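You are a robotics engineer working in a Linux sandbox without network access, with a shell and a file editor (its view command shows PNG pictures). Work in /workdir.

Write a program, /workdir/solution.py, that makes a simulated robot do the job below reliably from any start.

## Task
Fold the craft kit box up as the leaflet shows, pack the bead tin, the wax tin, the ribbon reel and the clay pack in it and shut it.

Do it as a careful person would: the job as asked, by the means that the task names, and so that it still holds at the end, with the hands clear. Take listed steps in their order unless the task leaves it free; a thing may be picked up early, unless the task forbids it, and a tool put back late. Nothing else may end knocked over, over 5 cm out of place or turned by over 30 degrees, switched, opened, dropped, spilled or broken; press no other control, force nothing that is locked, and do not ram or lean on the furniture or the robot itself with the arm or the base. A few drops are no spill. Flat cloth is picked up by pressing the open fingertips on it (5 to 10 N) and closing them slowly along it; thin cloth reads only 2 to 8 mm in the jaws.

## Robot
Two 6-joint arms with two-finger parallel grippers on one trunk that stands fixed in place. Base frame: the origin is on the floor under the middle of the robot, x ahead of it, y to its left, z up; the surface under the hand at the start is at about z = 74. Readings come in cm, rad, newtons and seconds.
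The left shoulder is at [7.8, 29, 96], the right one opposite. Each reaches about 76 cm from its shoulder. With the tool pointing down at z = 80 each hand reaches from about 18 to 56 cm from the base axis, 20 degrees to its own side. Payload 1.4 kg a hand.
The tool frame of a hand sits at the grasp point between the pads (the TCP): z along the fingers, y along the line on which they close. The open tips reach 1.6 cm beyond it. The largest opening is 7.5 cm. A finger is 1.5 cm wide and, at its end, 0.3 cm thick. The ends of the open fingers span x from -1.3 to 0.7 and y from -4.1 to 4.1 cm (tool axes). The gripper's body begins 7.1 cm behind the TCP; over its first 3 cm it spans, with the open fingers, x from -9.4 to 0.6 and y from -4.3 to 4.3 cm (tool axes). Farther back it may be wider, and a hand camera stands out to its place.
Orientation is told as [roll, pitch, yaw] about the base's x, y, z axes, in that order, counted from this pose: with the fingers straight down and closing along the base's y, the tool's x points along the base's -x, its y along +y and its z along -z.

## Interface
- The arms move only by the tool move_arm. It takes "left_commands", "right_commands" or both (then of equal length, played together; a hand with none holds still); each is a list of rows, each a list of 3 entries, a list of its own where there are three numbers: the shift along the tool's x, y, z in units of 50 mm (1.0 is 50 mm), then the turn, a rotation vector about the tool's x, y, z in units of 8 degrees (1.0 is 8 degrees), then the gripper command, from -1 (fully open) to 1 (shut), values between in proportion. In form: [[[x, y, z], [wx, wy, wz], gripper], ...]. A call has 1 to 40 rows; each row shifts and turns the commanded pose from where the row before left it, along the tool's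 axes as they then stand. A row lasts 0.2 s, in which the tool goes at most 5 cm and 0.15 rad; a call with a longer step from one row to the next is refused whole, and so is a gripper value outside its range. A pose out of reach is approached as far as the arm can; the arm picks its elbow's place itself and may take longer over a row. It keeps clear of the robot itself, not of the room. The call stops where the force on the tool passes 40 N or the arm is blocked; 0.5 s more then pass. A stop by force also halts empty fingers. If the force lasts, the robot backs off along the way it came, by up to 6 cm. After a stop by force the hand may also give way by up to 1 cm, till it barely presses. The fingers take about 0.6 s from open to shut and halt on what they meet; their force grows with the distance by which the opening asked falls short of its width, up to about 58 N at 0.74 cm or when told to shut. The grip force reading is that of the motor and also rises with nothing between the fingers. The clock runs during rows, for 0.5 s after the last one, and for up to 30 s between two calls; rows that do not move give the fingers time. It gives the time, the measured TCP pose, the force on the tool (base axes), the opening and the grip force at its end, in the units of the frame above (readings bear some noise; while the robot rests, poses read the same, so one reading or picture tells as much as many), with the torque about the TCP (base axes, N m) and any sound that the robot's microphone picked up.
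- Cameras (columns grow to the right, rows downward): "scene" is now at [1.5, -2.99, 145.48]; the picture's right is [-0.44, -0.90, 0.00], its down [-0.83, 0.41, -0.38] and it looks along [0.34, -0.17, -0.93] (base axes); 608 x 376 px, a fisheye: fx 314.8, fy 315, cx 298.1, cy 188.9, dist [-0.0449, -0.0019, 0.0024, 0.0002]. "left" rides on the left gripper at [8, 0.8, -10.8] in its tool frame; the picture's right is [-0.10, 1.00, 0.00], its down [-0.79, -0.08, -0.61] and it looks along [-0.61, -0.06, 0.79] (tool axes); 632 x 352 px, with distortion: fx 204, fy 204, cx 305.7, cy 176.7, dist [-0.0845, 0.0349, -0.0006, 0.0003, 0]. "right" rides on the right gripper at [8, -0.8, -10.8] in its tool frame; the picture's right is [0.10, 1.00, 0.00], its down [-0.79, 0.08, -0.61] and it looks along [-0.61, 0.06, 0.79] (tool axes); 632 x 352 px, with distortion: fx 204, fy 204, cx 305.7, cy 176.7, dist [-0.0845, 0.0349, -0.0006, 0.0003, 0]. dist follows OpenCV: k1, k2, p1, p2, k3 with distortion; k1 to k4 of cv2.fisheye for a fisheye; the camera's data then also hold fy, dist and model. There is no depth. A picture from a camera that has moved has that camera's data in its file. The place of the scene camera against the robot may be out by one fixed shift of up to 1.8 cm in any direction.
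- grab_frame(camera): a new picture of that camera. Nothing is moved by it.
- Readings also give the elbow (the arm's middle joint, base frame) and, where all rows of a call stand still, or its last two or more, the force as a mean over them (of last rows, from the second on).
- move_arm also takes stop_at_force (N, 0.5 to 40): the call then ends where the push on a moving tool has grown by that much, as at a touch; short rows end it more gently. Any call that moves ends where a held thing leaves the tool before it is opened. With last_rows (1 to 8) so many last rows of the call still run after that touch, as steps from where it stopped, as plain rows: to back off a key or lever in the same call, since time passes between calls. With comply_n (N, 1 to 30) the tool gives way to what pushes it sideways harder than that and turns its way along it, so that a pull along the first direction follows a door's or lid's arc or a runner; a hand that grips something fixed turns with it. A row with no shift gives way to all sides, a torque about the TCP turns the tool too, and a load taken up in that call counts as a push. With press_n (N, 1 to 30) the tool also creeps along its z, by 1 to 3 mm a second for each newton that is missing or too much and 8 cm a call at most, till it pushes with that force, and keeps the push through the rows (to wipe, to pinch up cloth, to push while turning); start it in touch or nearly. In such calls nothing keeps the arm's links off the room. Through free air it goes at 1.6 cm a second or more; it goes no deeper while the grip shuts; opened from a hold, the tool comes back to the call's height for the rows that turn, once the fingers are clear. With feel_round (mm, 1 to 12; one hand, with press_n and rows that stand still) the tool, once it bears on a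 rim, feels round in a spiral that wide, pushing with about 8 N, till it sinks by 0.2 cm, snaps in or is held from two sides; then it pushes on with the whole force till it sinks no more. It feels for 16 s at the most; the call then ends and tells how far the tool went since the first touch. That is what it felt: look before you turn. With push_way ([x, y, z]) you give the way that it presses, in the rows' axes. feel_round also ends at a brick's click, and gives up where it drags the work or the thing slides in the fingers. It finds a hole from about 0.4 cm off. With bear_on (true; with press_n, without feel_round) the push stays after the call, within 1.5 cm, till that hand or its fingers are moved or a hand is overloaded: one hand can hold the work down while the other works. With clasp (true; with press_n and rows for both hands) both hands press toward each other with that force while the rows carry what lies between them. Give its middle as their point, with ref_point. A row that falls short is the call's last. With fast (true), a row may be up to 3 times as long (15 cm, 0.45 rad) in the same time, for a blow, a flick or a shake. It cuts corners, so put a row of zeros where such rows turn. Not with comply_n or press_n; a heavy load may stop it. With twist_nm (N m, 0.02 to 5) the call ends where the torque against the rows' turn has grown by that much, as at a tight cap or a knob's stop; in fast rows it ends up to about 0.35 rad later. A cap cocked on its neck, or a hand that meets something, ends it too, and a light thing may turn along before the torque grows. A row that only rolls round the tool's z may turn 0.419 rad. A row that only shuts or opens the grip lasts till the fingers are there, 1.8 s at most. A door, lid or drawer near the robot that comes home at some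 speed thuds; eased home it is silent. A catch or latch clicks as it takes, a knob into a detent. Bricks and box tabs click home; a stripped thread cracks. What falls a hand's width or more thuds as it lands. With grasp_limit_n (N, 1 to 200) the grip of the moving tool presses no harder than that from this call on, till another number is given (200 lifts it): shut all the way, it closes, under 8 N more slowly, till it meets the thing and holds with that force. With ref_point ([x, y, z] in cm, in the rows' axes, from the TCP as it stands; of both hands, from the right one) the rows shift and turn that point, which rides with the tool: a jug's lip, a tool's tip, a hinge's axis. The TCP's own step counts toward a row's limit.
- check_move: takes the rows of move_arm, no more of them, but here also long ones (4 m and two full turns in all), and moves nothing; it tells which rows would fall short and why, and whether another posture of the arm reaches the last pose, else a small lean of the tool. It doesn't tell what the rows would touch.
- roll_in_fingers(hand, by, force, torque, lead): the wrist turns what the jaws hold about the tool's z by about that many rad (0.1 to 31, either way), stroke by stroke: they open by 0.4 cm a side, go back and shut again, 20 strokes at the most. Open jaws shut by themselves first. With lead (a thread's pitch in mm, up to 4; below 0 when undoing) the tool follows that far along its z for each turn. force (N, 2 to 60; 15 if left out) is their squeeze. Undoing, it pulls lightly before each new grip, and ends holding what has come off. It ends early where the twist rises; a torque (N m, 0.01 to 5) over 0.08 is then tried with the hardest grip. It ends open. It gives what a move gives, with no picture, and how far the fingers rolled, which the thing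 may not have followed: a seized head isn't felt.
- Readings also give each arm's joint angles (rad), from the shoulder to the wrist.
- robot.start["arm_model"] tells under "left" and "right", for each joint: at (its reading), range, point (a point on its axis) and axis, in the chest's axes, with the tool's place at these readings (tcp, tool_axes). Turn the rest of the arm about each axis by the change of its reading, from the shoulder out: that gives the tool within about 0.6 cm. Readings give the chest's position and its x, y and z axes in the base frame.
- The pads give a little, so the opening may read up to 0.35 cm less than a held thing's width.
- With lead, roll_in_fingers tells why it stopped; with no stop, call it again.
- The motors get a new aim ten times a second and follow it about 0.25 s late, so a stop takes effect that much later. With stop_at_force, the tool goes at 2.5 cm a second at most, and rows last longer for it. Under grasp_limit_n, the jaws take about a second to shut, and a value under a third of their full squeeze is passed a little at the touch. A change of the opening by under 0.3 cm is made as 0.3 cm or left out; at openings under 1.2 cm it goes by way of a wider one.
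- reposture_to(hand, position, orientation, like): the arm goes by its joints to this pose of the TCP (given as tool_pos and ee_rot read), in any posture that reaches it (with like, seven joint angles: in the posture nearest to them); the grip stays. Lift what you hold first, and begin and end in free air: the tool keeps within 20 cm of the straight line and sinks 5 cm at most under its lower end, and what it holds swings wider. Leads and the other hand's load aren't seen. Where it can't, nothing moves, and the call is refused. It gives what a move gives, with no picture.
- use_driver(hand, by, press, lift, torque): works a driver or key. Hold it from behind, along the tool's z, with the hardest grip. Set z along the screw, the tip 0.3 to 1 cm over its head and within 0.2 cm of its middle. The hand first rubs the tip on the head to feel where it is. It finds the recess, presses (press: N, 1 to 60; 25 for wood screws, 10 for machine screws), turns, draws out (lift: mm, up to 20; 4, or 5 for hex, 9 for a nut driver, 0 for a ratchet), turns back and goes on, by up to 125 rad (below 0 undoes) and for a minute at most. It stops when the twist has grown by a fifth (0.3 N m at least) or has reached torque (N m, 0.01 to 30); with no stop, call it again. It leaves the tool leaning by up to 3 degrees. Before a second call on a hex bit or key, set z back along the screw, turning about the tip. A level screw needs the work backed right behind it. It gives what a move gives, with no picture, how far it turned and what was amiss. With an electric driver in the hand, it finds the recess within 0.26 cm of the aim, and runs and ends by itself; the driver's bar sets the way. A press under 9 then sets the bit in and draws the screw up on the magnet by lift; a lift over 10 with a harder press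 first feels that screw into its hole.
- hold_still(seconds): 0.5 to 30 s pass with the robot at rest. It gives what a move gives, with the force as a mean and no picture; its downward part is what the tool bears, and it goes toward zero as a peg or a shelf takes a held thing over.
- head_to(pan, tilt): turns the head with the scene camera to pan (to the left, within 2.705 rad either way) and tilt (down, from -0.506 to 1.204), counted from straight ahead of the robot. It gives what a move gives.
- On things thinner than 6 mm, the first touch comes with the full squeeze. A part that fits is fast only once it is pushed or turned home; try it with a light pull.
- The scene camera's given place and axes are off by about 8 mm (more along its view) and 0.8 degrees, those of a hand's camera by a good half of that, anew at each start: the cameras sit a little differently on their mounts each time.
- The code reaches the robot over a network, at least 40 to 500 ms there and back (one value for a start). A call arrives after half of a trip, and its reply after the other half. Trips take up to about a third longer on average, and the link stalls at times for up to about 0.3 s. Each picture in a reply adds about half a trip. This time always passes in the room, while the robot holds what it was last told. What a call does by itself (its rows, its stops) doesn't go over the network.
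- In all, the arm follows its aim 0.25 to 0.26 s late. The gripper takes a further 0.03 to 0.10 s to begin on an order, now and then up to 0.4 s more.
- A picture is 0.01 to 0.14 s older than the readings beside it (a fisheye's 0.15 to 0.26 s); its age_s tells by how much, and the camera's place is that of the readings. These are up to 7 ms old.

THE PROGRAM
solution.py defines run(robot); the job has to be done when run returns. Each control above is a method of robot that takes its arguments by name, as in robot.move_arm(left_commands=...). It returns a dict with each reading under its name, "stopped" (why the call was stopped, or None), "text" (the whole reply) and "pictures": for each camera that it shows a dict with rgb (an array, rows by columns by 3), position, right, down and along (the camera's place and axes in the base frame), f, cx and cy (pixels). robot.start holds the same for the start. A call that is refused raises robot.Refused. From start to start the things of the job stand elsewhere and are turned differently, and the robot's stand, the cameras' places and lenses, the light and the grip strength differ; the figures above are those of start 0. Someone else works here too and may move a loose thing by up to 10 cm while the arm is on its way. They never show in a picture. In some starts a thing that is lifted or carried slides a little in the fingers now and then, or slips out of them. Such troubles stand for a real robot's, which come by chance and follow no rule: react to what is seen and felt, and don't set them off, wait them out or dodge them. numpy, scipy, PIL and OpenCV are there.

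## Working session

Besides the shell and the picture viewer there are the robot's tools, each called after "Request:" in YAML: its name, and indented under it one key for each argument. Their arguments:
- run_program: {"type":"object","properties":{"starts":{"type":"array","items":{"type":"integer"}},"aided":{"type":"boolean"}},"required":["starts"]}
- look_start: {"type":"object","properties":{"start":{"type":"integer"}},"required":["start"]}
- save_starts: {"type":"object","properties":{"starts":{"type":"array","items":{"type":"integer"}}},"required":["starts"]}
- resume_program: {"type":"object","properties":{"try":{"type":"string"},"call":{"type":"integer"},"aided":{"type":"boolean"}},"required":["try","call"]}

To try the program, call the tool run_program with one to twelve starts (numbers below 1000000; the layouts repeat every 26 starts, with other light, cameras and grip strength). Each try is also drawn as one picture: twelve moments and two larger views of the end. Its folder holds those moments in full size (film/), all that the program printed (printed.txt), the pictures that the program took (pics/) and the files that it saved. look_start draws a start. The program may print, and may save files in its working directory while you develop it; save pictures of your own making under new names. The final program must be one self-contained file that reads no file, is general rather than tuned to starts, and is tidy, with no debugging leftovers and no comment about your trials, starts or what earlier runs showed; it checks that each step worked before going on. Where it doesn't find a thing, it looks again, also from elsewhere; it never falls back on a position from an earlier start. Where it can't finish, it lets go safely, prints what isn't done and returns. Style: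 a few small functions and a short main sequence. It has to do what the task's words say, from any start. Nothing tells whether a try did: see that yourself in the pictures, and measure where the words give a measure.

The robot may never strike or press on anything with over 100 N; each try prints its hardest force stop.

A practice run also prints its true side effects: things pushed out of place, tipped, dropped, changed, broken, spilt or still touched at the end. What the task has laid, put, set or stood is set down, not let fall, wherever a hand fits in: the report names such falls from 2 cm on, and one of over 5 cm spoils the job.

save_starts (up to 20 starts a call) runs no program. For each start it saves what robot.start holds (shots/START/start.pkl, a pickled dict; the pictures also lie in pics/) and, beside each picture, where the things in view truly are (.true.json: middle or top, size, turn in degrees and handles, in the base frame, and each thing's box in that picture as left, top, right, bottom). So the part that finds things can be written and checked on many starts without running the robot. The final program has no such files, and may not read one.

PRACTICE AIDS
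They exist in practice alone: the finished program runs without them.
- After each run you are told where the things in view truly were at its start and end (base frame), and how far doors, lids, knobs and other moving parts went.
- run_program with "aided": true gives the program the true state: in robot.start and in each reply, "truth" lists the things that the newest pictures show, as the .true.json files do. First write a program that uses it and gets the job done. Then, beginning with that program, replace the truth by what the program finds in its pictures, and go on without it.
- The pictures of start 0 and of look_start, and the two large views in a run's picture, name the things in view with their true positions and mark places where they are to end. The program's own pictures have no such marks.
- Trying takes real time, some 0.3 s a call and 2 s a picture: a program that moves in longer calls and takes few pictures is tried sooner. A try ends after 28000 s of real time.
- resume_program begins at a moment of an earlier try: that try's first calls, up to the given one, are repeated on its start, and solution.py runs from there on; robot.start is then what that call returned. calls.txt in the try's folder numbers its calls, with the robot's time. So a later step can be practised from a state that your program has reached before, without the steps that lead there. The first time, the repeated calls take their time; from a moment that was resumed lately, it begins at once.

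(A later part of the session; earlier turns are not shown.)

```bash
cd /workdir; cat dev/p5_4back.py dev/p5_6shut.py dev/p6_main.py; cat dev/x3.py dev/devlib.py dev/mk.sh
```

```text
# ---------------------------------------------------------------- the back

def tip(job, courses, outcomes):
    """Pinches a side and tips the box about the crease of its back wall, while the lid stays on the table."""
    grips = wall_grips(job.box.moved(), SIDES, (-3, 0, 3), (0,), courses=courses, pitches=np.arange(-45, 61, 7.5))
    plan, = job.arrange(grips, shapes=[job.box.folded(0)])
    job.take(plan)
    box, grip = job.box, plan.arm.way
    job.sight.expect(guesses=outcomes, place=1.2, tilt=6, back=6)
    plan.arm.go(*(carried(grip, box, box.folded(tilt))._replace(force=-3 * Z) for tilt in plan.notes[2]))
    job.let_go(plan.arm)


def crease_back(job):
    """The back is folded to a right angle, or nearly so where the hand has no room for that."""
    courses = [(2 * (88 - top), (10, 20, 30, 45, 60, top - 8, top, 60, top - 48)) for top in (88, 80, 72)]
    outcomes = [dict(tilt=0, back=0), dict(tilt=0, back=28), dict(tilt=32, back=0)]
    job.complete('the back wall is not creased', lambda: job.box.tilt + job.box.angles['back'] > 15, lambda: tip(job, courses, outcomes), 4)


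def set_down(job):
    job.complete('the box is not on its base', lambda: job.box.tilt < 8, lambda: tip(job, [(0, (20, 10, 0))], job.box.rests()[::-1]), 4)


# ---------------------------------------------------------------- shutting the lid

# The creases of the back and of the lid, how far from its crease the lid is pushed (beyond 14: by its edge), and how hard.
SWING = [(45, 0, 15, 0.3), (60, 1, 15, 0.5), (75, 3, 15, 0.8), (88, 6, 15, 1), (90, 18, 11.5, 1.5), (90, 32, 9, 2), (90, 45, 7, 2.5), (90, 58, 7, 3)]
HOME = [(90, 81, 11, 0), (90, 90, 11, 14)]
# The creases of the lid and of the tuck, and the pushes on them: the tuck is bent, and then goes down behind the front wall.
TUCK_IN = [(58, 42, 3, 0), (58, 52, 3, 1.5), (58, 68, 3, 3), (59, 85, 3.5, 4.5), (61, 106, 4, 5),
           (66, 108, 4, 5), (72, 108, 5, 5), (77, 106, 12, 5), (83, 106, 16, 4)]
BENDING, LOWERING = slice(-11, -6), slice(-7, -2)
# The corners of the shut fingers at their end and a little behind it.
END, FLANK = (np.array(list(product((x, 0.7), (-y, y), [z]))) for x, y, z in ((-1.3, 0.3, 1.6), (-3.7, 0.85, -0.8)))


def swing(box):
    """The rows of SWING from where the lid stands."""
    back, lid = box.angles['back'], box.angles['lid']
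    rows = [(max(row[0], back), max(row[1], min(lid, 58)), *row[2:]) for row in SWING if sum(row[:2]) > min(back + lid + 5, 140)]
    return [(back, lid, rows[0][2], 0)] + rows


def lid_push(R, shape, r, push, drag=0):
    """The flank of the shut fingers pushes the lid by its edge or its tuck, or their end pushes its face and drags it forward."""
    at, axes = shape.on('lid', 12.45 + min(r, 14.3), 0, -CARD / 2), shape.frame('lid')[0]
    corners, towards = (FLANK, vec(-1, 0, 0)) if r > 14 else (END, axes[:, 2])
    if r > 14:
        u, _, z = shape.on('tuck', 30.8, 0) - at
        at[0] += max(u + z * overhang(R), 0)
    return Box(0, 0, 0).way(at, R, 0, axes @ (drag, 0, push), corners[np.argmax(corners @ (R @ DOWN).T @ towards)])


def overhang(R):
    return 0.23 * abs(R[0, 1]) - R[0, 2] / R[2, 2]


def lid_pushes(box):
    """The drag on the lid keeps the box from sliding off under the push on the tuck."""
    rows = swing(box) + [(90, lid, 7, push, against / 2) for lid, _, push, against in TUCK_IN[:1] * 2 + TUCK_IN] + HOME
    shapes, options = [(box.folded(back=back, lid=lid), *rest) for back, lid, *rest in rows], []
    for heading, pitch, first, last in product(range(-90, 91, 30), (-12, 0, 12, 24), (-15, 0, 15), (0, 12, 24)):
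        turns = turn(1, np.interp([sum(row[:2]) for row in rows], (45, 130), (first, last))) @ pose(pitch, heading=heading)
        ways = [lid_push(R, *shape) for shape, R in zip(shapes, turns)]
        start = ways[0]._replace(at=ways[0].at + vec(2.5, 0, 0))
        cost = 60 * max(overhang(turns[0]) - 0.25, 0) + 0.15 * (abs(pitch) + abs(last - 12))
        options.append((cost, [start._replace(at=start.at + 8 * Z), start] + ways, (heading, pitch, first, last)))
    return Moves(options)


def tuck_guides(box):
    """Shut fingers keep the box from sliding while the lid swings up, and then steer the tuck in behind the front wall."""
    edges = [(box.folded(back=90, lid=lid, tuck=tuck).on('tuck', 30.8, 0, -CARD / 2), push) for lid, tuck, _, push in TUCK_IN]
    aside = (-12, edges[0][0][2] - 3, 22, 0)
    steps = [(-11, 11, 22, 0), (-10, 3.6, 35, 0)] + [(-8.2, 3.6, 35, 0)] * len(swing(box)) + [(-12, 4, 35, 0), aside]
    steps += [(min(u - 0.3, -5.7), max(z - 3, 5.2 if u > -6.3 else 6.5), 22, push) for (u, _, z), push in edges] + [aside] * len(HOME)
    return Moves([(abs(slant) / 5, [box.way(vec(u, 0, z), turn(1, -lean) @ turn(0, slant) @ turn(2, 90 * flip), 0, (push, 0, 0))
                                    for u, z, lean, push in steps], (flip, slant)) for flip, slant in product((1, -1), range(-30, 31, 10))], abreast=True)


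def raised(way, rise):
    return way._replace(at=way.at + rise * Z)


def swing_up(job, guide, push):
    """Swings the lid up till it is seen to stand as it should; gives how much higher than planned that takes the hand."""
    guide.arm.go(*job.approach(guide)[1:3], grasp_limit_n=200)
    *ways, last = job.approach(push, alone=False)[1:BENDING.start]
    push.arm.go(*ways)
    rise = sag = 0
    for _ in range(4):
        rise += 0.18 * np.clip(sag, -6, 6)
        push.arm.go(raised(last, rise))
        job.sight.expect(job.box.folded(back=90, lid=58), place=0.6, back=3, lid=4, tuck=8)
        job.look(guide.arm, push.arm)
        if abs(sag := job.box.angles['back'] + job.box.angles['lid'] - 146) < 3.5:
            break
    return rise


def tuck_in(job, guide, push, rise):
    """The tuck is in when the lid goes down; if it stays high, the tuck stands on the wall and is bent again."""
    guiding, pushing, part, start = guide.at(job.box), push.at(job.box), BENDING, job.box
    pushing[:LOWERING.start + 2] = [raised(way, rise) for way in pushing[:LOWERING.start + 2]]
    guide.arm.go(*guiding[part.start - 2:part.start])
    for _ in range(3):
        job.rig.play({guide.arm: guiding[part], push.arm: pushing[part]}, step=0.7)
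        job.sight.expect(job.box.folded(back=90, lid=61, tuck=102), place=0.7, lid=4, tuck=8)
        job.look(guide.arm, push.arm)
        if np.linalg.norm(job.box.origin - start.origin) > 2.5:
            break
        guiding, part = guide.at(job.box), slice(LOWERING.start, LOWERING.start + 1)
        more = 1.5 * np.clip((guiding[part][0].at - guide.arm.point()) @ job.box.R[:, 0], 0, 1.5) * job.box.R[:, 0]
        job.rig.play({guide.arm: [way._replace(force=way.force + more) for way in guiding[LOWERING]], push.arm: pushing[LOWERING]}, step=0.7)
        if push.arm.miss()[2] > 1.8:
            raise Halted('the hand has slid off the lid')
        if push.arm.miss()[2] > -0.6:
            return
    job.rig.play({guide.arm: [guiding[BENDING.start - 1]], push.arm: [raised(pushing[BENDING.start], 1.5)]})
    raise Halted('the tuck does not go in')


def press_home(job, guide, push):
    """The lid is let go between two presses, in case the tuck has caught on a supply."""
    free = guide.arm.way._replace(force=np.zeros(3))
    job.rig.play({guide.arm: [free], push.arm: [push.arm.way._replace(force=-16 * Z)]})
    guide.arm.go(guide.at(job.box)[-1])
    push.arm.go(lifted(push.arm.way, 0), lifted(push.arm.way, 6.8))
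    job.sight.expect(job.box.folded(back=88, lid=86, tuck=90), place=1, back=2, lid=4, tuck=4)
    job.look(guide.arm, push.arm)
    push.arm.go(*push.at(job.box)[-len(HOME):], still=3)
    push.arm.go(lifted(push.arm.way, 0), lifted(push.arm.way, 14))


def close_lid(job):
    """The box is given room behind it, since it slides that way under the push on the tuck."""
    shape = job.box.moved()
    plans = job.arrange(lid_pushes(shape), helper=tuck_guides(shape), shapes=[shape.folded(back=0, lid=90, tuck=0)])
    try:
        tuck_in(job, *plans, swing_up(job, *plans))
        press_home(job, *plans)
    finally:
        job.sight.expect(guesses=[dict(back=55, lid=50, tuck=60), dict(back=90, lid=75, tuck=100), dict(back=87, lid=91, tuck=88)],
                         place=0.8, back=3, lid=6, tuck=6)


def shut_lid(job):
    def press_lid():
        job.overfolds['lid'] += 1
        press(job, presses(-4.5).best(job.rig.arms, [job.box], job.room), lid=4, tuck=4)

    angle = lambda: job.box.angles['back'] + job.box.angles['lid']
    job.complete('the lid is not shut', lambda: angle() > 178 - 2 * job.overfolds['lid'], lambda: press_lid() if angle() > 167 else close_lid(job), 7)
    job.park(*job.rig.arms)


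def run(robot):
    job = Job(robot)
    try:
        job.survey()
        raise_flaps(job, SIDES.values(), 86)
        fold_ears(job)
        fold_front(job)
        crease_back(job)
        fold_lid_flaps(job)
        set_down(job)
        pack_supplies(job)
        shut_lid(job)
    except (Failed, Halted) as trouble:
        print(f'The job is not done: {trouble}; the steps after that were left out.')
        if job.room:
            job.withdraw()
import sys
for n in ('catch', 'overfold', 'lock', 'tip', 'seat_tabs'): traced(n)
_rf, _ti = raise_front, tuck_in
def raise_front(job, *a): _rf(job, *a); say(' raised c%d' % G.n, '#%d' % (len(SHOTS) - 1), fmt((job.box.x, job.box.y, job.box.yaw)), fmt([job.box.angles[k] for k in CHAIN], 0), state())
def tuck_in(job, *a): say(' swung c%d' % G.n, state()); _ti(job, *a); say(' tucked c%d' % G.n, '#%d' % (len(SHOTS) - 1), fmt((job.box.x, job.box.y, job.box.yaw)), state())
_pe = push_ear
def push_ear(job, ear, plan, guesses):
    t = ' %s %s' % (SHORT[ear], 'press' if plan.ways[0].width else 'sweep'); G.tag = None
    ap = job.approach
    def approach(*a, **k):
        w = ap(*a, **k); G.tag = t; return w
    job.approach = approach
    try: _pe(job, ear, plan, guesses)
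    finally: del job.approach
def item(name):
    t = T.get(name)
    return '' if not t else 'true %s y%d' % (fmt(t['centre']), t.get('yaw', 0) % 180)
_sg = Packer.sighted
_sv = Sight.view
def sv(s, camera):
    v = _sv(s, camera)
    if camera != 'scene' and sys._getframe(1).f_code.co_name == 'carry': G.close = v
    return v
Sight.view = sv
def sg(s, view, supply, span):
    if span == 6 and view.camera == 'scene':
        keep = s.spots[supply]; ok = _sg(s, G.close, supply, span); b = s.spots[supply]; s.spots[supply] = keep
        say('   close', ok, fmt(s.job.box.local(b.origin)[:2]), '%d' % ((b.yaw - s.job.box.yaw) % 180)); cv2.imwrite('close%03d%s.jpg' % (G.n, G.close.camera[0]), G.close.picture['rgb'][..., ::-1])
    ok = _sg(s, view, supply, span); b = s.spots[supply]; t = T.get(supply.name)
    if view not in G.pics: G.pics.append(view); cv2.imwrite('seek%03d%s.jpg' % (G.n, view.camera[0]), view.picture['rgb'][..., ::-1]); SHOTS.append(dict(seek=G.n, view=(view.camera, view.picture, view.pivots, view.turns, view.balls), errors=s.job.sight.errors, T=dict(T), tray=s.job.room.tray, box=raw(s.job.box)))
    if not ok or span < 5 or t and np.hypot(b.x - t['centre'][0], b.y - t['centre'][1]) > 2: say('   sighted', G.n, view.camera, supply.name, span, ok, fmt((b.x, b.y, b.yaw)), item(supply.name))
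    return ok
Packer.sighted = sg
_pu, _ld, _dt = Packer.pick_up, Packer.lay_down, Packer.draw_tray
def pu(s, supply, plan):
    r = _pu(s, supply, plan); say(' pick c%d' % G.n, supply.name, '%s%.0f' % (plan.arm.name[0], plan.cost), plan.notes, bool(r), 'w%.1f' % plan.arm.width()); return r
def ld(s, supply, plan, *a):
    r = _ld(s, supply, plan, *a); say(' lay c%d' % G.n, supply.name, plan.notes, r); return r
_so = Packer.slot_of
def so(s, supply):
    r = _so(s, supply); at = s.job.box.local(s.spots[supply].origin)[:2]
    if np.abs(at).max() < 9: say('   lies', fmt(at), r, supply.name in T and fmt(true_box(T).local(vec(*T[supply.name]['centre']))))
    return r
Packer.slot_of = so
def dt(s, spot): a = s.shift; _dt(s, spot); say(' draw c%d' % G.n, s.job.room.tray, s.shift, item('supplies tray'))
Packer.pick_up, Packer.lay_down, Packer.draw_tray = pu, ld, dt
def pack_all(job):
    pack_supplies(job)
    if 'craft kit box' in T:
        for arm in job.rig.arms: job.park(arm)
        job.rig.picture('scene'); b = true_box(T); say('   items', *[fmt(b.local(vec(*T[x.name]['centre']))) for x in SUPPLIES if x.name in T])
def shut(job):
    cp = job.complete
    def complete(what, done, work, tries):
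        def w(): work(); G.tag = ' shut'
        def d(): r = done(); say('   seen %.1f+%.1f' % (job.box.angles['back'], job.box.angles['lid'])); return r
        cp(what, d, w, tries)
    job.complete = complete; shut_lid(job)
STEPS = dict(sides=lambda job: raise_flaps(job, SIDES.values(), 86), ears=fold_ears, front=fold_front, back=crease_back,
             tuck=fold_lid_flaps, down=set_down, pack=pack_all, shut=shut)
@guarded
def run(robot):
    job = begin(robot, CP); names = list(STEPS)
    for n in names[names.index(G.stage) + 1 if CP else 0:]: STEPS[n](job); checkpoint(job, n)


import pickle, time, functools
LOG = open('log.txt', 'w'); CALLS = open('moves.txt', 'w'); T = {}; SHOTS = []; G = type('G', (), dict(n=0, moved=0, job=None, old={}, old2={}, pics=[], t0=time.time()))
def say(*a): print(*[round(float(x), 1) if isinstance(x, (float, np.floating)) else x for x in a], file=LOG, flush=True)
def note_truth(r):
    for t in r.get('truth', []): T[t['name']] = dict(t, when=G.n)
_call = Rig.call
def dev_call(s, control, **a):
    r = _call(s, control, **a); note_truth(r); G.n += 1; G.moved = G.n
    for arm in getattr(s, 'arms', ()):
        if arm.name + '_commands' in a:
            (p, R), (p0, R0) = arm.reading(), arm.aim
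            print(G.n, arm.name[0], 'rows', len(a[arm.name + '_commands']), 't%.1f' % r['time_s'], 'at', fmt(arm.point(arm.way.off)), 'miss', fmt(arm.point(arm.way.off) - arm.way.at), 'lead', fmt(p0 - p), '%.0f deg' % np.degrees(Rotation.from_matrix(R.T @ R0).magnitude()),
                  'want', fmt(arm.way.force, 0), 'F', fmt(arm.read('ft_force'), 0), 'w%.1f/%.1f' % (arm.width(), arm.way.width), 'g%.0f' % arm.read('grip_force'), state(G.old2), file=CALLS, flush=True)
    if hasattr(s, 'arms') and G.job and G.job.room and control == 'move_arm':
        d = apart(*[x.balls()[0] for x in s.arms])
        if d < 0.5: say('   APART', G.n, d)
    if r['stopped']: say('   STOP', G.n, r['stopped'][:120])
    for l in r['text'].lower().split('\n'):
        if any(x in l for x in ('sound', 'heard', 'click', 'thud', 'micro', 'short', 'reach', 'body')) and l[:40] != (r['stopped'] or '').lower()[:40]: say('   TEXT', G.n, l[:170])
    return r
Rig.call = dev_call
def dev_picture(s, camera):
    x = s.robot.grab_frame(camera=camera); note_truth(x); G.n = getattr(G, 'n', 0) + 1; return x['pictures'][camera]
Rig.picture = dev_picture
def fmt(v, p=1): return ','.join('%.*f' % (p, x) for x in v)
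def state(old=G.old):
    if 'craft kit box' not in T: return ''
    b = true_box(T); new = {k: round(v) for k, v in b.angles.items() if abs(v - old.get(k, 0)) >= 1.5}; old.update(new)
    return '[%.1f %.1f y%d%s] ' % (b.x, b.y, b.yaw, ' t%d' % b.tilt if b.tilt else '') + ' '.join('%s%d' % (SHORT[k], v) for k, v in new.items())
def log(arm, tag=''):
    b, w = G.job.box.folded(tilt=0), arm.way
    say('  %s %s at %s err %s F %s w%.1f |' % (tag, arm.name[0], fmt(b.local(arm.point(w.off))), fmt((arm.point(w.off) - w.at) @ b.R), fmt(arm.read('ft_force') @ b.R, 0), arm.width()), state())
def raw(b): return (b.x, b.y, b.yaw, b.angles, b.tilt)
_update = Sight.update
def dev_update(s, views):
    pre = (raw(s.box), s.errors.copy(), s.doubt.copy()); guesses = s.guesses; ok = _update(s, views); n = len(SHOTS)
    SHOTS.append(dict(views=[(v.camera, v.picture, v.pivots, v.turns, v.balls) for v in views], pre=pre, guesses=guesses, T=dict(T), ok=ok, box=raw(s.box), errors=s.errors, cp=snapshot(G.job)))
    for v in views: cv2.imwrite('look%03d%s.jpg' % (n, v.camera[0]), draw(s.box, v, 1))
    if 'craft kit box' in T:
        b = true_box(T); bad = {SHORT[k]: '%d/%d' % (s.box.angles[k], v) for k, v in b.angles.items() if abs(s.box.angles[k] - v) > (6 if 'ear' not in k or v > 0 else 15) and any(NAMES.get(m[14:], m[14:]) == k and t['when'] >= G.moved for m, t in T.items())}
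        off = vec(s.box.x - b.x, s.box.y - b.y, (s.box.yaw - b.yaw + 180) % 360 - 180, s.box.tilt - b.tilt)
        if not ok or bad or abs(off[2:]).max() > 4 or abs(off[:2]).max() > 2.2: say('   look', n, ''.join(v.camera[0] for v in views), ok, fmt(off), bad)
    elif not ok: say('   look', n, ''.join(v.camera[0] for v in views), ok)
    return ok
Sight.update = dev_update
_arrange = Job.arrange
def dev_arrange(s, *a, **k):
    t = time.time(); plans = _arrange(s, *a, **k); t = time.time() - t
    if max(p.cost for p in plans) > 15 or len(plans) > 1: say('   plans', *['%s%.0f:%s' % (p.arm.name[0], p.cost, str(p.notes).replace(' ', '')[:34]) for p in plans])
    return plans
Job.arrange = dev_arrange
_slide = Job.slide
def dev_slide(s, plan, goal):
    b = s.box; _slide(s, plan, goal); say('   slide %s%.0f' % (plan.arm.name[0], plan.cost), *[fmt((x.x, x.y, x.yaw), 0) for x in (b, goal, s.box)])
Job.slide = dev_slide
_look = Job.look
def dev_look(s, *a, **k):
    _look(s, *a, **k)
    if getattr(G, 'tag', None): say(G.tag, 'c%d t%d' % (G.n, s.rig.reply['time_s']), '#%d' % (len(SHOTS) - 1), state() or ' '.join('%s%d' % (SHORT[n], x) for n, x in s.box.angles.items() if abs(x) > 2)); G.tag = None
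Job.look = dev_look
def traced(name):
    f = globals()[name]
    def g(*a, **k):
        r = f(*a, **k); G.tag = (getattr(G, 'tag', None) or '') + ' ' + name; return r
    globals()[name] = g
_withdraw = Job.withdraw
def dev_withdraw(s):
    import sys; say('   HALTED c%d' % G.n, str(sys.exc_info()[1])[:20]); _withdraw(s)
Job.withdraw = dev_withdraw
_blame = Job.blame
def dev_blame(s):
    if s.posture: say('   blame', s.posture[0].name[0], fmt(s.posture[1]))
    _blame(s)
Job.blame = dev_blame
def dump(): pickle.dump(SHOTS, open('shots.pkl', 'wb'))
def snapshot(job):
    s = job.sight
    return dict(n=G.n, box=raw(job.box), errors=s.errors, doubt=s.doubt, fingers={k: list(v) for k, v in s.fingers.items()}, room=job.room and job.room.__dict__, T=dict(T))
def first_view(job): v = job.first_view; return (v.camera, v.picture, v.pivots, v.turns, v.balls)
def checkpoint(job, name):
    pickle.dump(dict(snapshot(job), stage=name, first=first_view(job)), open('cp_%s.pkl' % name, 'wb'))
    say('== %s c%d t%d real %d' % (name, G.n, job.rig.reply['time_s'], time.time() - G.t0))
def begin(robot, cp=None):
    job = G.job = Job(robot); note_truth(robot.start)
    if cp is None:
        job.survey(); say('room', job.room.tray, job.room.leaflet, state())
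    else:
        import base64; c = pickle.loads(base64.b64decode(cp[min(cp, key=lambda t: abs(t - robot.start['time_s']))])); s = job.sight; s.box, s.errors, s.doubt, s.fingers = Box(*c['box']), c['errors'], c['doubt'], c['fingers']
        job.room = Room.__new__(Room); job.room.__dict__ = c['room']; T.update({k: v for k, v in c['T'].items() if k not in T}); G.n = c['n']; G.stage = c.get('stage'); job.first_view = c.get('first') and View(*c['first'])
        for arm in job.rig.arms:
            e = s.errors[CAMERAS[arm.name]]; arm.offsets, arm.shift = np.radians(e[:6]), e[6:]; arm.anchor()
    return job
def guarded(f):
    def run(robot):
        try: f(robot)
        except (Failed, Halted) as e: say('FAILED', e)
        finally:
            if G.job and getattr(G, 'quiet', True): G.job.rig.picture('scene'); say('last', state())
            dump(); say('end real %d' % (time.time() - G.t0))
    return run
#!/bin/bash
# mk.sh exp.py [checkpoint.pkl ...]
cd /workdir/dev; cat p[0-5]_*.py truth.py devlib.py > ../solution.py; x=$1; shift; cd /workdir
python3 - "$@" >> solution.py <<'PY'
import sys, base64, pickle, os
cps = {}
for f in sys.argv[1:]:
    d = open(f, 'rb').read(); n = pickle.loads(d)['n']; run = os.path.dirname(f)
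    t = [float(l.split()[1]) for l in open(run + '/calls.txt') if l.split()[0] == str(n)][0]
    cps[t] = base64.b64encode(d).decode(); print('resume', os.path.basename(run), n, t, file=sys.stderr)
print('CP=%r' % (cps or None))
PY
cat dev/$x >> solution.py; python3 -m py_compile solution.py
```

```bash
cd /workdir/runs/065_start33; ls | head -20; awk '$1>=235 && $1<=292' moves.txt | cut -c1-220; grep -n "" log.txt | sed -n 25,60p | cut -c1-200
```

```text
calls.txt
close536r.jpg
close555r.jpg
close574r.jpg
close593r.jpg
cp_back.pkl
cp_down.pkl
cp_ears.pkl
cp_front.pkl
cp_pack.pkl
cp_shut.pkl
cp_sides.pkl
cp_tuck.pkl
film
film.png
log.txt
look000l.jpg
look000s.jpg
look001l.jpg
look002l.jpg
235 r rows 4 t564.2 at 45.9,7.3,83.0 miss 0.0,-0.1,0.2 lead 1.3,-0.5,-0.5 2 deg want 3,-0,-1 F -4,-1,1 w0.0/0.0 g41 [52.3 10.8 y-1] F91 T10 I8 lfe90 rfe91
236 r rows 2 t565.5 at 47.5,7.3,82.9 miss 0.4,-0.1,0.7 lead 0.0,-1.4,-2.7 4 deg want 3,-0,-3 F -4,-1,7 w3.0/3.0 g0 [52.3 10.8 y-1] T25 I13 lfe93 rfe93
237 r rows 1 t566.5 at 47.5,7.3,82.9 miss 0.4,-0.1,0.7 lead -0.4,-1.5,-3.2 4 deg want 3,1,-4 F -4,-2,7 w3.0/3.0 g0 [52.3 10.8 y-1] 
238 r rows 1 t567.5 at 47.5,7.3,82.9 miss 0.4,-0.1,0.7 lead -0.7,-1.5,-3.7 5 deg want 4,1,-5 F -4,-2,8 w3.0/3.0 g0 [52.3 10.8 y-1] 
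239 r rows 1 t568.5 at 47.5,7.3,82.8 miss 0.3,-0.0,0.6 lead -1.1,-1.6,-4.2 6 deg want 4,2,-6 F -5,-3,10 w3.0/3.0 g0 [52.3 10.8 y-1] 
240 r rows 2 t569.9 at 47.9,7.4,82.0 miss -0.2,0.1,0.9 lead -1.6,-2.0,-5.0 7 deg want 3,1,-6 F -7,-4,12 w6.0/6.0 g0 [52.6 11.0 y1] F87 T39 lfe89 rfe90
241 r rows 1 t571.0 at 47.9,7.4,82.0 miss -0.2,0.1,0.8 lead -1.6,-2.3,-5.5 8 deg want 5,2,-8 F -9,-4,14 w6.0/6.0 g0 [52.6 11.0 y1] 
242 r rows 1 t572.0 at 47.9,7.4,82.0 miss -0.2,0.1,0.8 lead -1.4,-2.3,-5.7 8 deg want 6,3,-10 F -11,-6,16 w6.0/6.0 g0 [52.6 11.0 y1] 
243 r rows 1 t573.0 at 47.9,7.4,82.0 miss -0.2,0.1,0.8 lead -1.2,-2.1,-5.4 7 deg want 7,3,-9 F -11,-6,15 w6.0/6.0 g0 [52.6 11.0 y1] 
244 r rows 2 t574.7 at 48.4,7.7,81.8 miss -0.2,0.4,1.9 lead -1.7,-2.3,-6.4 9 deg want 4,2,-8 F -13,-7,17 w6.5/6.5 g0 [53.1 11.4 y3] F85 T43 I12
245 r rows 1 t575.7 at 48.5,7.7,81.8 miss -0.2,0.4,1.9 lead -1.5,-2.4,-6.5 9 deg want 6,3,-10 F -15,-9,19 w6.5/6.5 g0 [53.1 11.4 y3] 
246 r rows 1 t576.7 at 48.5,7.7,81.8 miss -0.2,0.4,1.9 lead -1.0,-2.2,-6.1 7 deg want 6,4,-10 F -16,-9,19 w6.5/6.5 g0 [53.1 11.4 y3] 
247 r rows 1 t577.7 at 48.5,7.7,81.9 miss -0.1,0.4,1.9 lead -0.8,-2.0,-5.9 7 deg want 7,4,-9 F -15,-9,19 w6.5/6.5 g0 [53.2 11.4 y3] 
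248 r rows 2 t578.9 at 49.6,7.9,79.1 miss 0.8,0.5,0.4 lead -2.4,-2.0,-4.0 9 deg want 4,3,-8 F -0,-1,4 w6.0/6.0 g1 [53.2 11.4 y3] F90 T82 RS88 rfe98
249 r rows 1 t580.0 at 49.5,7.8,79.0 miss 0.7,0.5,0.3 lead -2.9,-2.4,-4.3 10 deg want 2,1,-7 F 1,1,4 w6.0/6.0 g1 [53.2 11.4 y3] 
250 r rows 1 t581.1 at 49.0,7.7,78.7 miss 0.3,0.4,-0.0 lead -3.1,-2.6,-4.2 11 deg want 0,0,-6 F 0,2,5 w6.0/6.0 g1 [53.2 11.4 y3] F85 T94 RS90 rfe90
251 r rows 3 t582.5 at 48.6,7.8,78.2 miss 0.1,0.4,0.8 lead -4.2,-2.6,-5.1 13 deg want -2,0,-5 F 0,-1,7 w4.6/4.4 g2 [53.1 11.4 y2] T92 I21
252 r rows 1 t584.1 at 48.5,7.7,77.8 miss 0.0,0.4,0.4 lead -4.4,-3.0,-5.3 13 deg want -2,0,-7 F 2,0,7 w4.4/4.4 g2 [53.0 11.4 y2] I30
253 r rows 1 t585.1 at 48.2,7.6,77.2 miss -0.2,0.3,-0.2 lead -4.2,-3.3,-5.0 13 deg want -1,0,-8 F 1,1,4 w4.4/4.4 g1 [53.0 11.4 y2] F88 T96 I38
254 r rows 2 t586.4 at 47.5,7.8,76.7 miss -0.1,0.4,0.2 lead -4.5,-2.6,-4.3 13 deg want -3,0,-5 F 2,0,5 w3.6/3.4 g2 [52.9 11.3 y1] T98 I46
255 r rows 5 t588.5 at 46.4,7.8,76.5 miss 0.7,0.4,1.3 lead 0.0,0.0,0.0 0 deg want 0,0,0 F -1,-1,1 w2.1/2.2 g4 [52.8 11.3 y1] I59
256 l rows 3 t590.0 at 53.9,19.4,76.2 miss -0.5,0.7,-0.2 lead -8.4,1.2,-6.3 19 deg want 0,0,-18 F -2,0,18 w0.2/0.0 g54 [52.8 11.3 y1] 
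257 r rows 5 t591.8 at 46.2,7.9,76.3 miss 0.5,0.5,1.1 lead -0.8,-0.7,-2.0 3 deg want 0,0,0 F -3,-2,3 w2.1/2.2 g3 [52.8 11.3 y1] 
258 r rows 3 t593.2 at 46.2,8.0,76.5 miss 0.7,0.6,0.7 lead -0.8,-0.6,0.0 2 deg want 0,0,0 F 0,1,1 w1.8/0.0 g49 [52.8 11.3 y1] T94 I67
259 r rows 3 t595.1 at 46.0,7.9,76.5 miss 0.6,0.5,0.7 lead -0.5,-0.4,-0.1 2 deg want 0,0,0 F 2,2,2 w1.5/0.0 g54 [52.8 11.3 y0] T78 I90
260 r rows 8 t598.1 at 45.8,7.7,76.5 miss 0.7,0.3,0.7 lead -1.7,-1.6,-3.1 7 deg want 0,0,-4 F -2,-1,5 w0.9/0.0 g42 [52.8 11.3 y0] F90 T72 I109 RS88
261 r rows 9 t600.9 at 45.3,4.2,80.4 miss -0.2,-0.2,-0.5 lead -0.2,-0.2,1.0 1 deg want 0,0,0 F 2,2,-0 w3.0/3.0 g0 [52.8 11.3 y0] T70
262 l rows 11 t604.1 at 51.0,19.2,81.0 miss -0.4,0.3,-0.6 lead -0.3,-0.2,0.9 1 deg want 0,0,0 F 1,-0,-0 w3.0/3.0 g0 [52.7 11.3 y0] 
266 r rows 22 t612.7 at 28.6,-28.0,98.0 miss -0.4,0.0,0.0 lead -0.4,-0.3,0.1 1 deg want 0,0,0 F 0,1,0 w3.0/3.0 g0 [52.7 11.3 y0] 
267 l rows 12 t615.9 at 45.8,11.0,84.1 miss -0.3,0.1,0.1 lead 0.0,-0.4,-0.5 1 deg want 0,0,0 F -3,1,0 w0.0/0.0 g40 [52.7 11.3 y0] 
269 l rows 13 t619.9 at 45.3,11.3,79.1 miss -0.7,0.3,0.0 lead -1.3,0.6,-6.4 4 deg want 0,0,-18 F 2,0,24 w0.0/0.0 g40 [52.7 11.3 y0] 
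270 l rows 5 t621.7 at 46.0,11.0,83.6 miss -0.1,-0.0,-0.4 lead 0.1,-0.5,1.6 2 deg want 0,0,0 F -0,0,-1 w0.0/0.0 g40 [52.7 11.3 y0] 
273 l rows 7 t625.7 at 45.6,11.2,83.2 miss -0.6,0.1,-0.8 lead 0.7,-0.2,1.2 3 deg want 0,0,0 F 2,-2,-0 w0.0/0.0 g41 [52.7 11.3 y0] 
275 l rows 13 t629.7 at 45.2,11.3,79.0 miss -1.0,0.2,-0.1 lead -1.3,1.6,-6.2 6 deg want 0,0,-18 F 0,0,24 w0.0/0.0 g41 [52.7 11.3 y0] 
276 l rows 5 t631.6 at 45.8,11.1,83.9 miss -0.4,-0.1,-0.1 lead 0.6,-0.1,1.3 2 deg want 0,0,0 F 1,0,-1 w0.0/0.0 g40 [52.7 11.3 y0] I108
279 l rows 12 t636.1 at 45.8,11.1,84.0 miss -0.5,-0.1,0.0 lead 0.2,-0.1,-0.5 1 deg want 0,0,0 F -2,2,0 w0.0/0.0 g40 [52.7 11.3 y0] 
281 l rows 13 t640.1 at 45.3,11.2,79.0 miss -0.9,0.1,-0.1 lead -1.2,0.3,-6.2 4 deg want 0,0,-18 F -1,1,23 w0.0/0.0 g40 [52.7 11.3 y0] 
282 l rows 5 t641.9 at 45.9,10.9,83.8 miss -0.2,-0.2,-0.2 lead 0.3,-0.3,1.5 2 deg want 0,0,0 F -0,-0,-1 w0.0/0.0 g40 [52.7 11.3 y0] 
285 l rows 8 t647.1 at 49.9,20.2,81.6 miss -0.6,0.2,-0.7 lead 0.6,-0.3,1.2 3 deg want 0,0,0 F 3,0,-1 w4.0/4.0 g0 [52.7 11.3 y0] 
287 l rows 10 t651.1 at 50.5,20.0,76.0 miss -0.8,0.0,-0.4 lead 0.2,0.1,-0.8 0 deg want 0,0,0 F -1,0,4 w0.2/0.0 g54 [52.8 11.3 y0 t3] B-3 LS88
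288 l rows 25 t656.9 at 30.9,7.6,76.2 miss -1.0,0.5,-0.2 lead 0.6,-0.1,0.5 3 deg want 0,0,0 F 0,0,-1 w0.2/0.0 g54 [39.0 4.5 y49] I106 B-1
289 l rows 9 t659.8 at 30.3,6.1,82.4 miss -0.2,-0.2,0.2 lead 0.6,-0.2,0.8 2 deg want 0,0,0 F -0,0,-2 w3.0/3.0 g0 [39.0 4.6 y50] 
292 l rows 6 t663.8 at 32.9,10.6,81.6 miss -0.6,0.0,-0.1 lead 0.7,-0.1,-0.1 2 deg want 0,0,0 F 0,2,0 w4.0/4.0 g0 [39.0 4.6 y50] 
25:   slide l4 34,27,-45 31,6,35 31,7,35
26:   plans r0:(-1,82,()) l9:(0,15,240,(15,15)) l4:(0,-30)
27: lbe sweep c176 t420 #39 [31.1 7.1 y34] LS72 lbe80
28: lbe press c182 t434 #41 [31.1 7.1 y34] LS77 lbe90
29:   slide r2 32,7,35 52,9,-5 52,10,-4
30:   plans l0:(1,82,()) r7:(150,15,60,(30,15)) r4:(0,40)
31: rfe sweep c205 t489 #47 [51.5 10.0 y-4] LS85 RS73 rfe78
32: rfe press c211 t507 #49 [51.5 10.0 y-4] RS81 rfe86
33:== ears c215 t512 real 918
34:   plans l14:(1,87,[18]) r6:(1,-3,30,30)
35:   look 53 r True -0.2,-0.6,0.1,0.0 {'RS': '88/82'}
36: raised c234 #54 52.5,10.3,-1.0 71,9,5 [52.3 10.8 y-1] F73 T6 I5 LS89
37:   STOP 255 stopped in row 5 (right hand): the held thing left the tool; the commanded pose is now the measured one
38:   look 55 lrs True 0.6,-0.3,0.3,0.0 {'T': '77/69', 'I': '101/108'}
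39: lock c265 t604 #55 [52.7 11.3 y0] F90 T70 I108 LS91 lfe90 RS88 rfe90
40:   look 56 l True 0.5,-0.3,0.3,0.0 {'T': '76/69', 'I': '102/108'}
41:   look 57 ls True 0.6,-0.2,0.1,0.0 {'T': '79/70', 'I': '100/107'}
42: seat_tabs c272 t621 #57 [52.7 11.3 y0] 
43:   blame l 0.4,1.0,1.0,1.1,1.6,0.4
44:   look 58 l True 0.6,-0.1,0.2,0.0 {'T': '78/70', 'I': '100/107'}
45:   look 59 ls True 0.6,-0.2,0.1,0.0 {'T': '78/70', 'I': '100/107'}
46: seat_tabs c278 t631 #59 [52.7 11.3 y0] 
47:   blame l 0.4,0.9,1.2,1.1,1.6,0.9
48:   look 60 l True 0.5,-0.2,0.1,0.0 {'T': '76/70', 'I': '101/107'}
49:   look 61 ls True 0.7,-0.2,0.2,0.0 {'T': '78/70', 'I': '100/107'}
50: seat_tabs c284 t641 #61 [52.7 11.3 y0] 
51:   blame l 0.4,1.0,1.0,1.1,1.6,-0.1
52:== front c284 t641 real 1140
53:   look 62 l True 0.6,-0.1,0.3,0.0 {'T': '76/70'}
54:   slide l2 53,11,0 40,3,50 40,4,50
55:   plans l27:(1,87,(10,20,30,45,60,72,80,60,32)
56: tip c298 t678 #65 [38.9 5.4 y51] I105 B27
57:== back c298 t678 real 1201
58:   look 67 ls True 0.2,-0.1,1.4,0.0 {'F': '89/52', 'T': '72/52', 'I': '99/60', 'LS': '90/83'}
59:   slide l0 39,5,51 43,6,121 42,6,121
60:   look 68 r False 0.2,-0.1,1.4,0.0 {'F': '89/52', 'T': '72/52', 'I': '99/60', 'LS': '90/83'}
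```

```bash
cd /workdir/runs; for d in 063_* 064_* 065_*; do echo "$d: $(grep -E 'click|lock c|seat_tabs' $d/log.txt | sed -E 's/#[0-9]+ //; s/t[0-9]+ //; s/\[[^]]*\]//; s/(LS|RS|lfe|rfe|lbe|rbe)[0-9]+ ?//g; s/ +/ /g' | cut -c1-60 | tr '\n' '|')"; done
```

```text
063_start0:  lock c317 F52 T50 I64 | lock c351 T77 I102 | TEXT 355 heard: click, click| seat_tabs c358 T89 I91|
063_start1:  lock c294 F90 T76 I103 | TEXT 298 heard: click, click| seat_tabs c301 T90 I90|
063_start11:  lock c284 F90 T76 I102 | TEXT 288 heard: click, click| seat_tabs c291 T89 I90|
063_start14:  lock c311 F90 T79 I100 | TEXT 315 heard: click, click| seat_tabs c318 T90 I89|
063_start17:  lock c323 F90 T77 I102 | TEXT 327 heard: click, click| seat_tabs c330 T87 I92|
063_start18:  lock c291 F90 T75 I104 | TEXT 295 heard: click, click| seat_tabs c298 T81 I98|
063_start19: 
063_start20:  lock c298 F90 T78 I101 | TEXT 302 heard: click, click| seat_tabs c305 T91 I88|
063_start23:  lock c315 F90 T77 I102 | TEXT 319 heard: click, click| seat_tabs c322 T84 I95|
063_start24:  lock c455 F90 T78 I101 | TEXT 459 heard: click, click| seat_tabs c462 T86 I93|
063_start25:  lock c304 F90 T70 I108 | seat_tabs c312 F50 T50 I63 | lock c354 F90 T79 I100 | TEXT 357 heard: click, click| seat_tabs c360 T81 I98|
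063_start4:  lock c276 F90 T76 I103 | TEXT 280 heard: click, click| seat_tabs c283 T86 I93|
064_start17:  lock c303 F51 T44 I61 | lock c350 F90 T72 I107 | TEXT 354 heard: click, click| seat_tabs c357 T83 I96|
064_start20:  lock c295 F90 T77 I102 | TEXT 299 heard: click, click| seat_tabs c302 T88 I91|
064_start23:  lock c374 F90 T77 I102 | TEXT 422 heard: click, click| lock c429 T85 I94|
064_start28:  lock c350 F90 T77 I102 | TEXT 354 heard: click, click| seat_tabs c357 T80 I99|
064_start29: 
064_start31:  lock c313 F90 T78 I101 | TEXT 316 heard: click, click| seat_tabs c319 T86 I93|
064_start32:  lock c292 F90 T75 I104 B-2 | TEXT 295 heard: click, click| seat_tabs c298 T90 I89 B0|
064_start33:  lock c303 F90 T78 I101 | TEXT 313 heard: click, click| seat_tabs c316 T88 I91|
064_start34:  lock c250 F90 T80 I99 | TEXT 253 heard: click, click| seat_tabs c256 T85 I94|
064_start36:  lock c267 F59 I2 | TEXT 358 heard: click, click| lock c359 F90 T81 I98 |
064_start38:  lock c355 F52 T51 I56 | lock c404 F90 T76 I103 | TEXT 408 heard: click, click| seat_tabs c411 T82 I97|
064_start45:  lock c325 F52 T50 I62 | lock c367 F90 T76 I103 | TEXT 372 heard: click, click| seat_tabs c375 T86 I94|
065_start26:  lock c280 F54 T57 I55 | lock c322 F90 T80 I99 | TEXT 325 heard: click, click| seat_tabs c328 |
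065_start27:  lock c333 F90 T76 I103 | TEXT 337 heard: click, click| seat_tabs c340 T90 I89|
065_start29:  lock c402 F90 T73 I106 | TEXT 406 heard: click, click| seat_tabs c409 T89 I90|
065_start33:  lock c265 F90 T70 I108 | seat_tabs c272 | seat_tabs c278 | seat_tabs c284 |
065_start35:  lock c345 F80 T14 I1 | lock c439 F55 T50 I63 | lock c480 F90 T76 I103 | TEXT 484 heard: click, click| seat_tabs c487 T87 I92|
065_start39:  lock c277 F90 T78 I101 | TEXT 281 heard: click, click| seat_tabs c284 T81 I98|
065_start40:  lock c326 F90 T78 I101 | TEXT 330 heard: click, click| seat_tabs c333 T89 I90 |
065_start41:  lock c299 F56 T13 I1 | lock c336 F90 T77 I102 | TEXT 340 heard: click, click| seat_tabs c343 T89 I90|
065_start42:  lock c289 F90 T78 I101 B0 | TEXT 292 heard: click, click| seat_tabs c295 T81 I98|
065_start47:  lock c389 F90 T76 I103 | TEXT 392 heard: click, click| seat_tabs c395 T90 I90|
065_start48:  lock c326 F52 T51 I62 | lock c366 F90 T78 I100 B0 | TEXT 370 heard: click, click| seat_tabs c373 T86 I94|
065_start50:  lock c274 F90 T76 I102 | TEXT 278 heard: click, click| seat_tabs c281 T86 I93|
```

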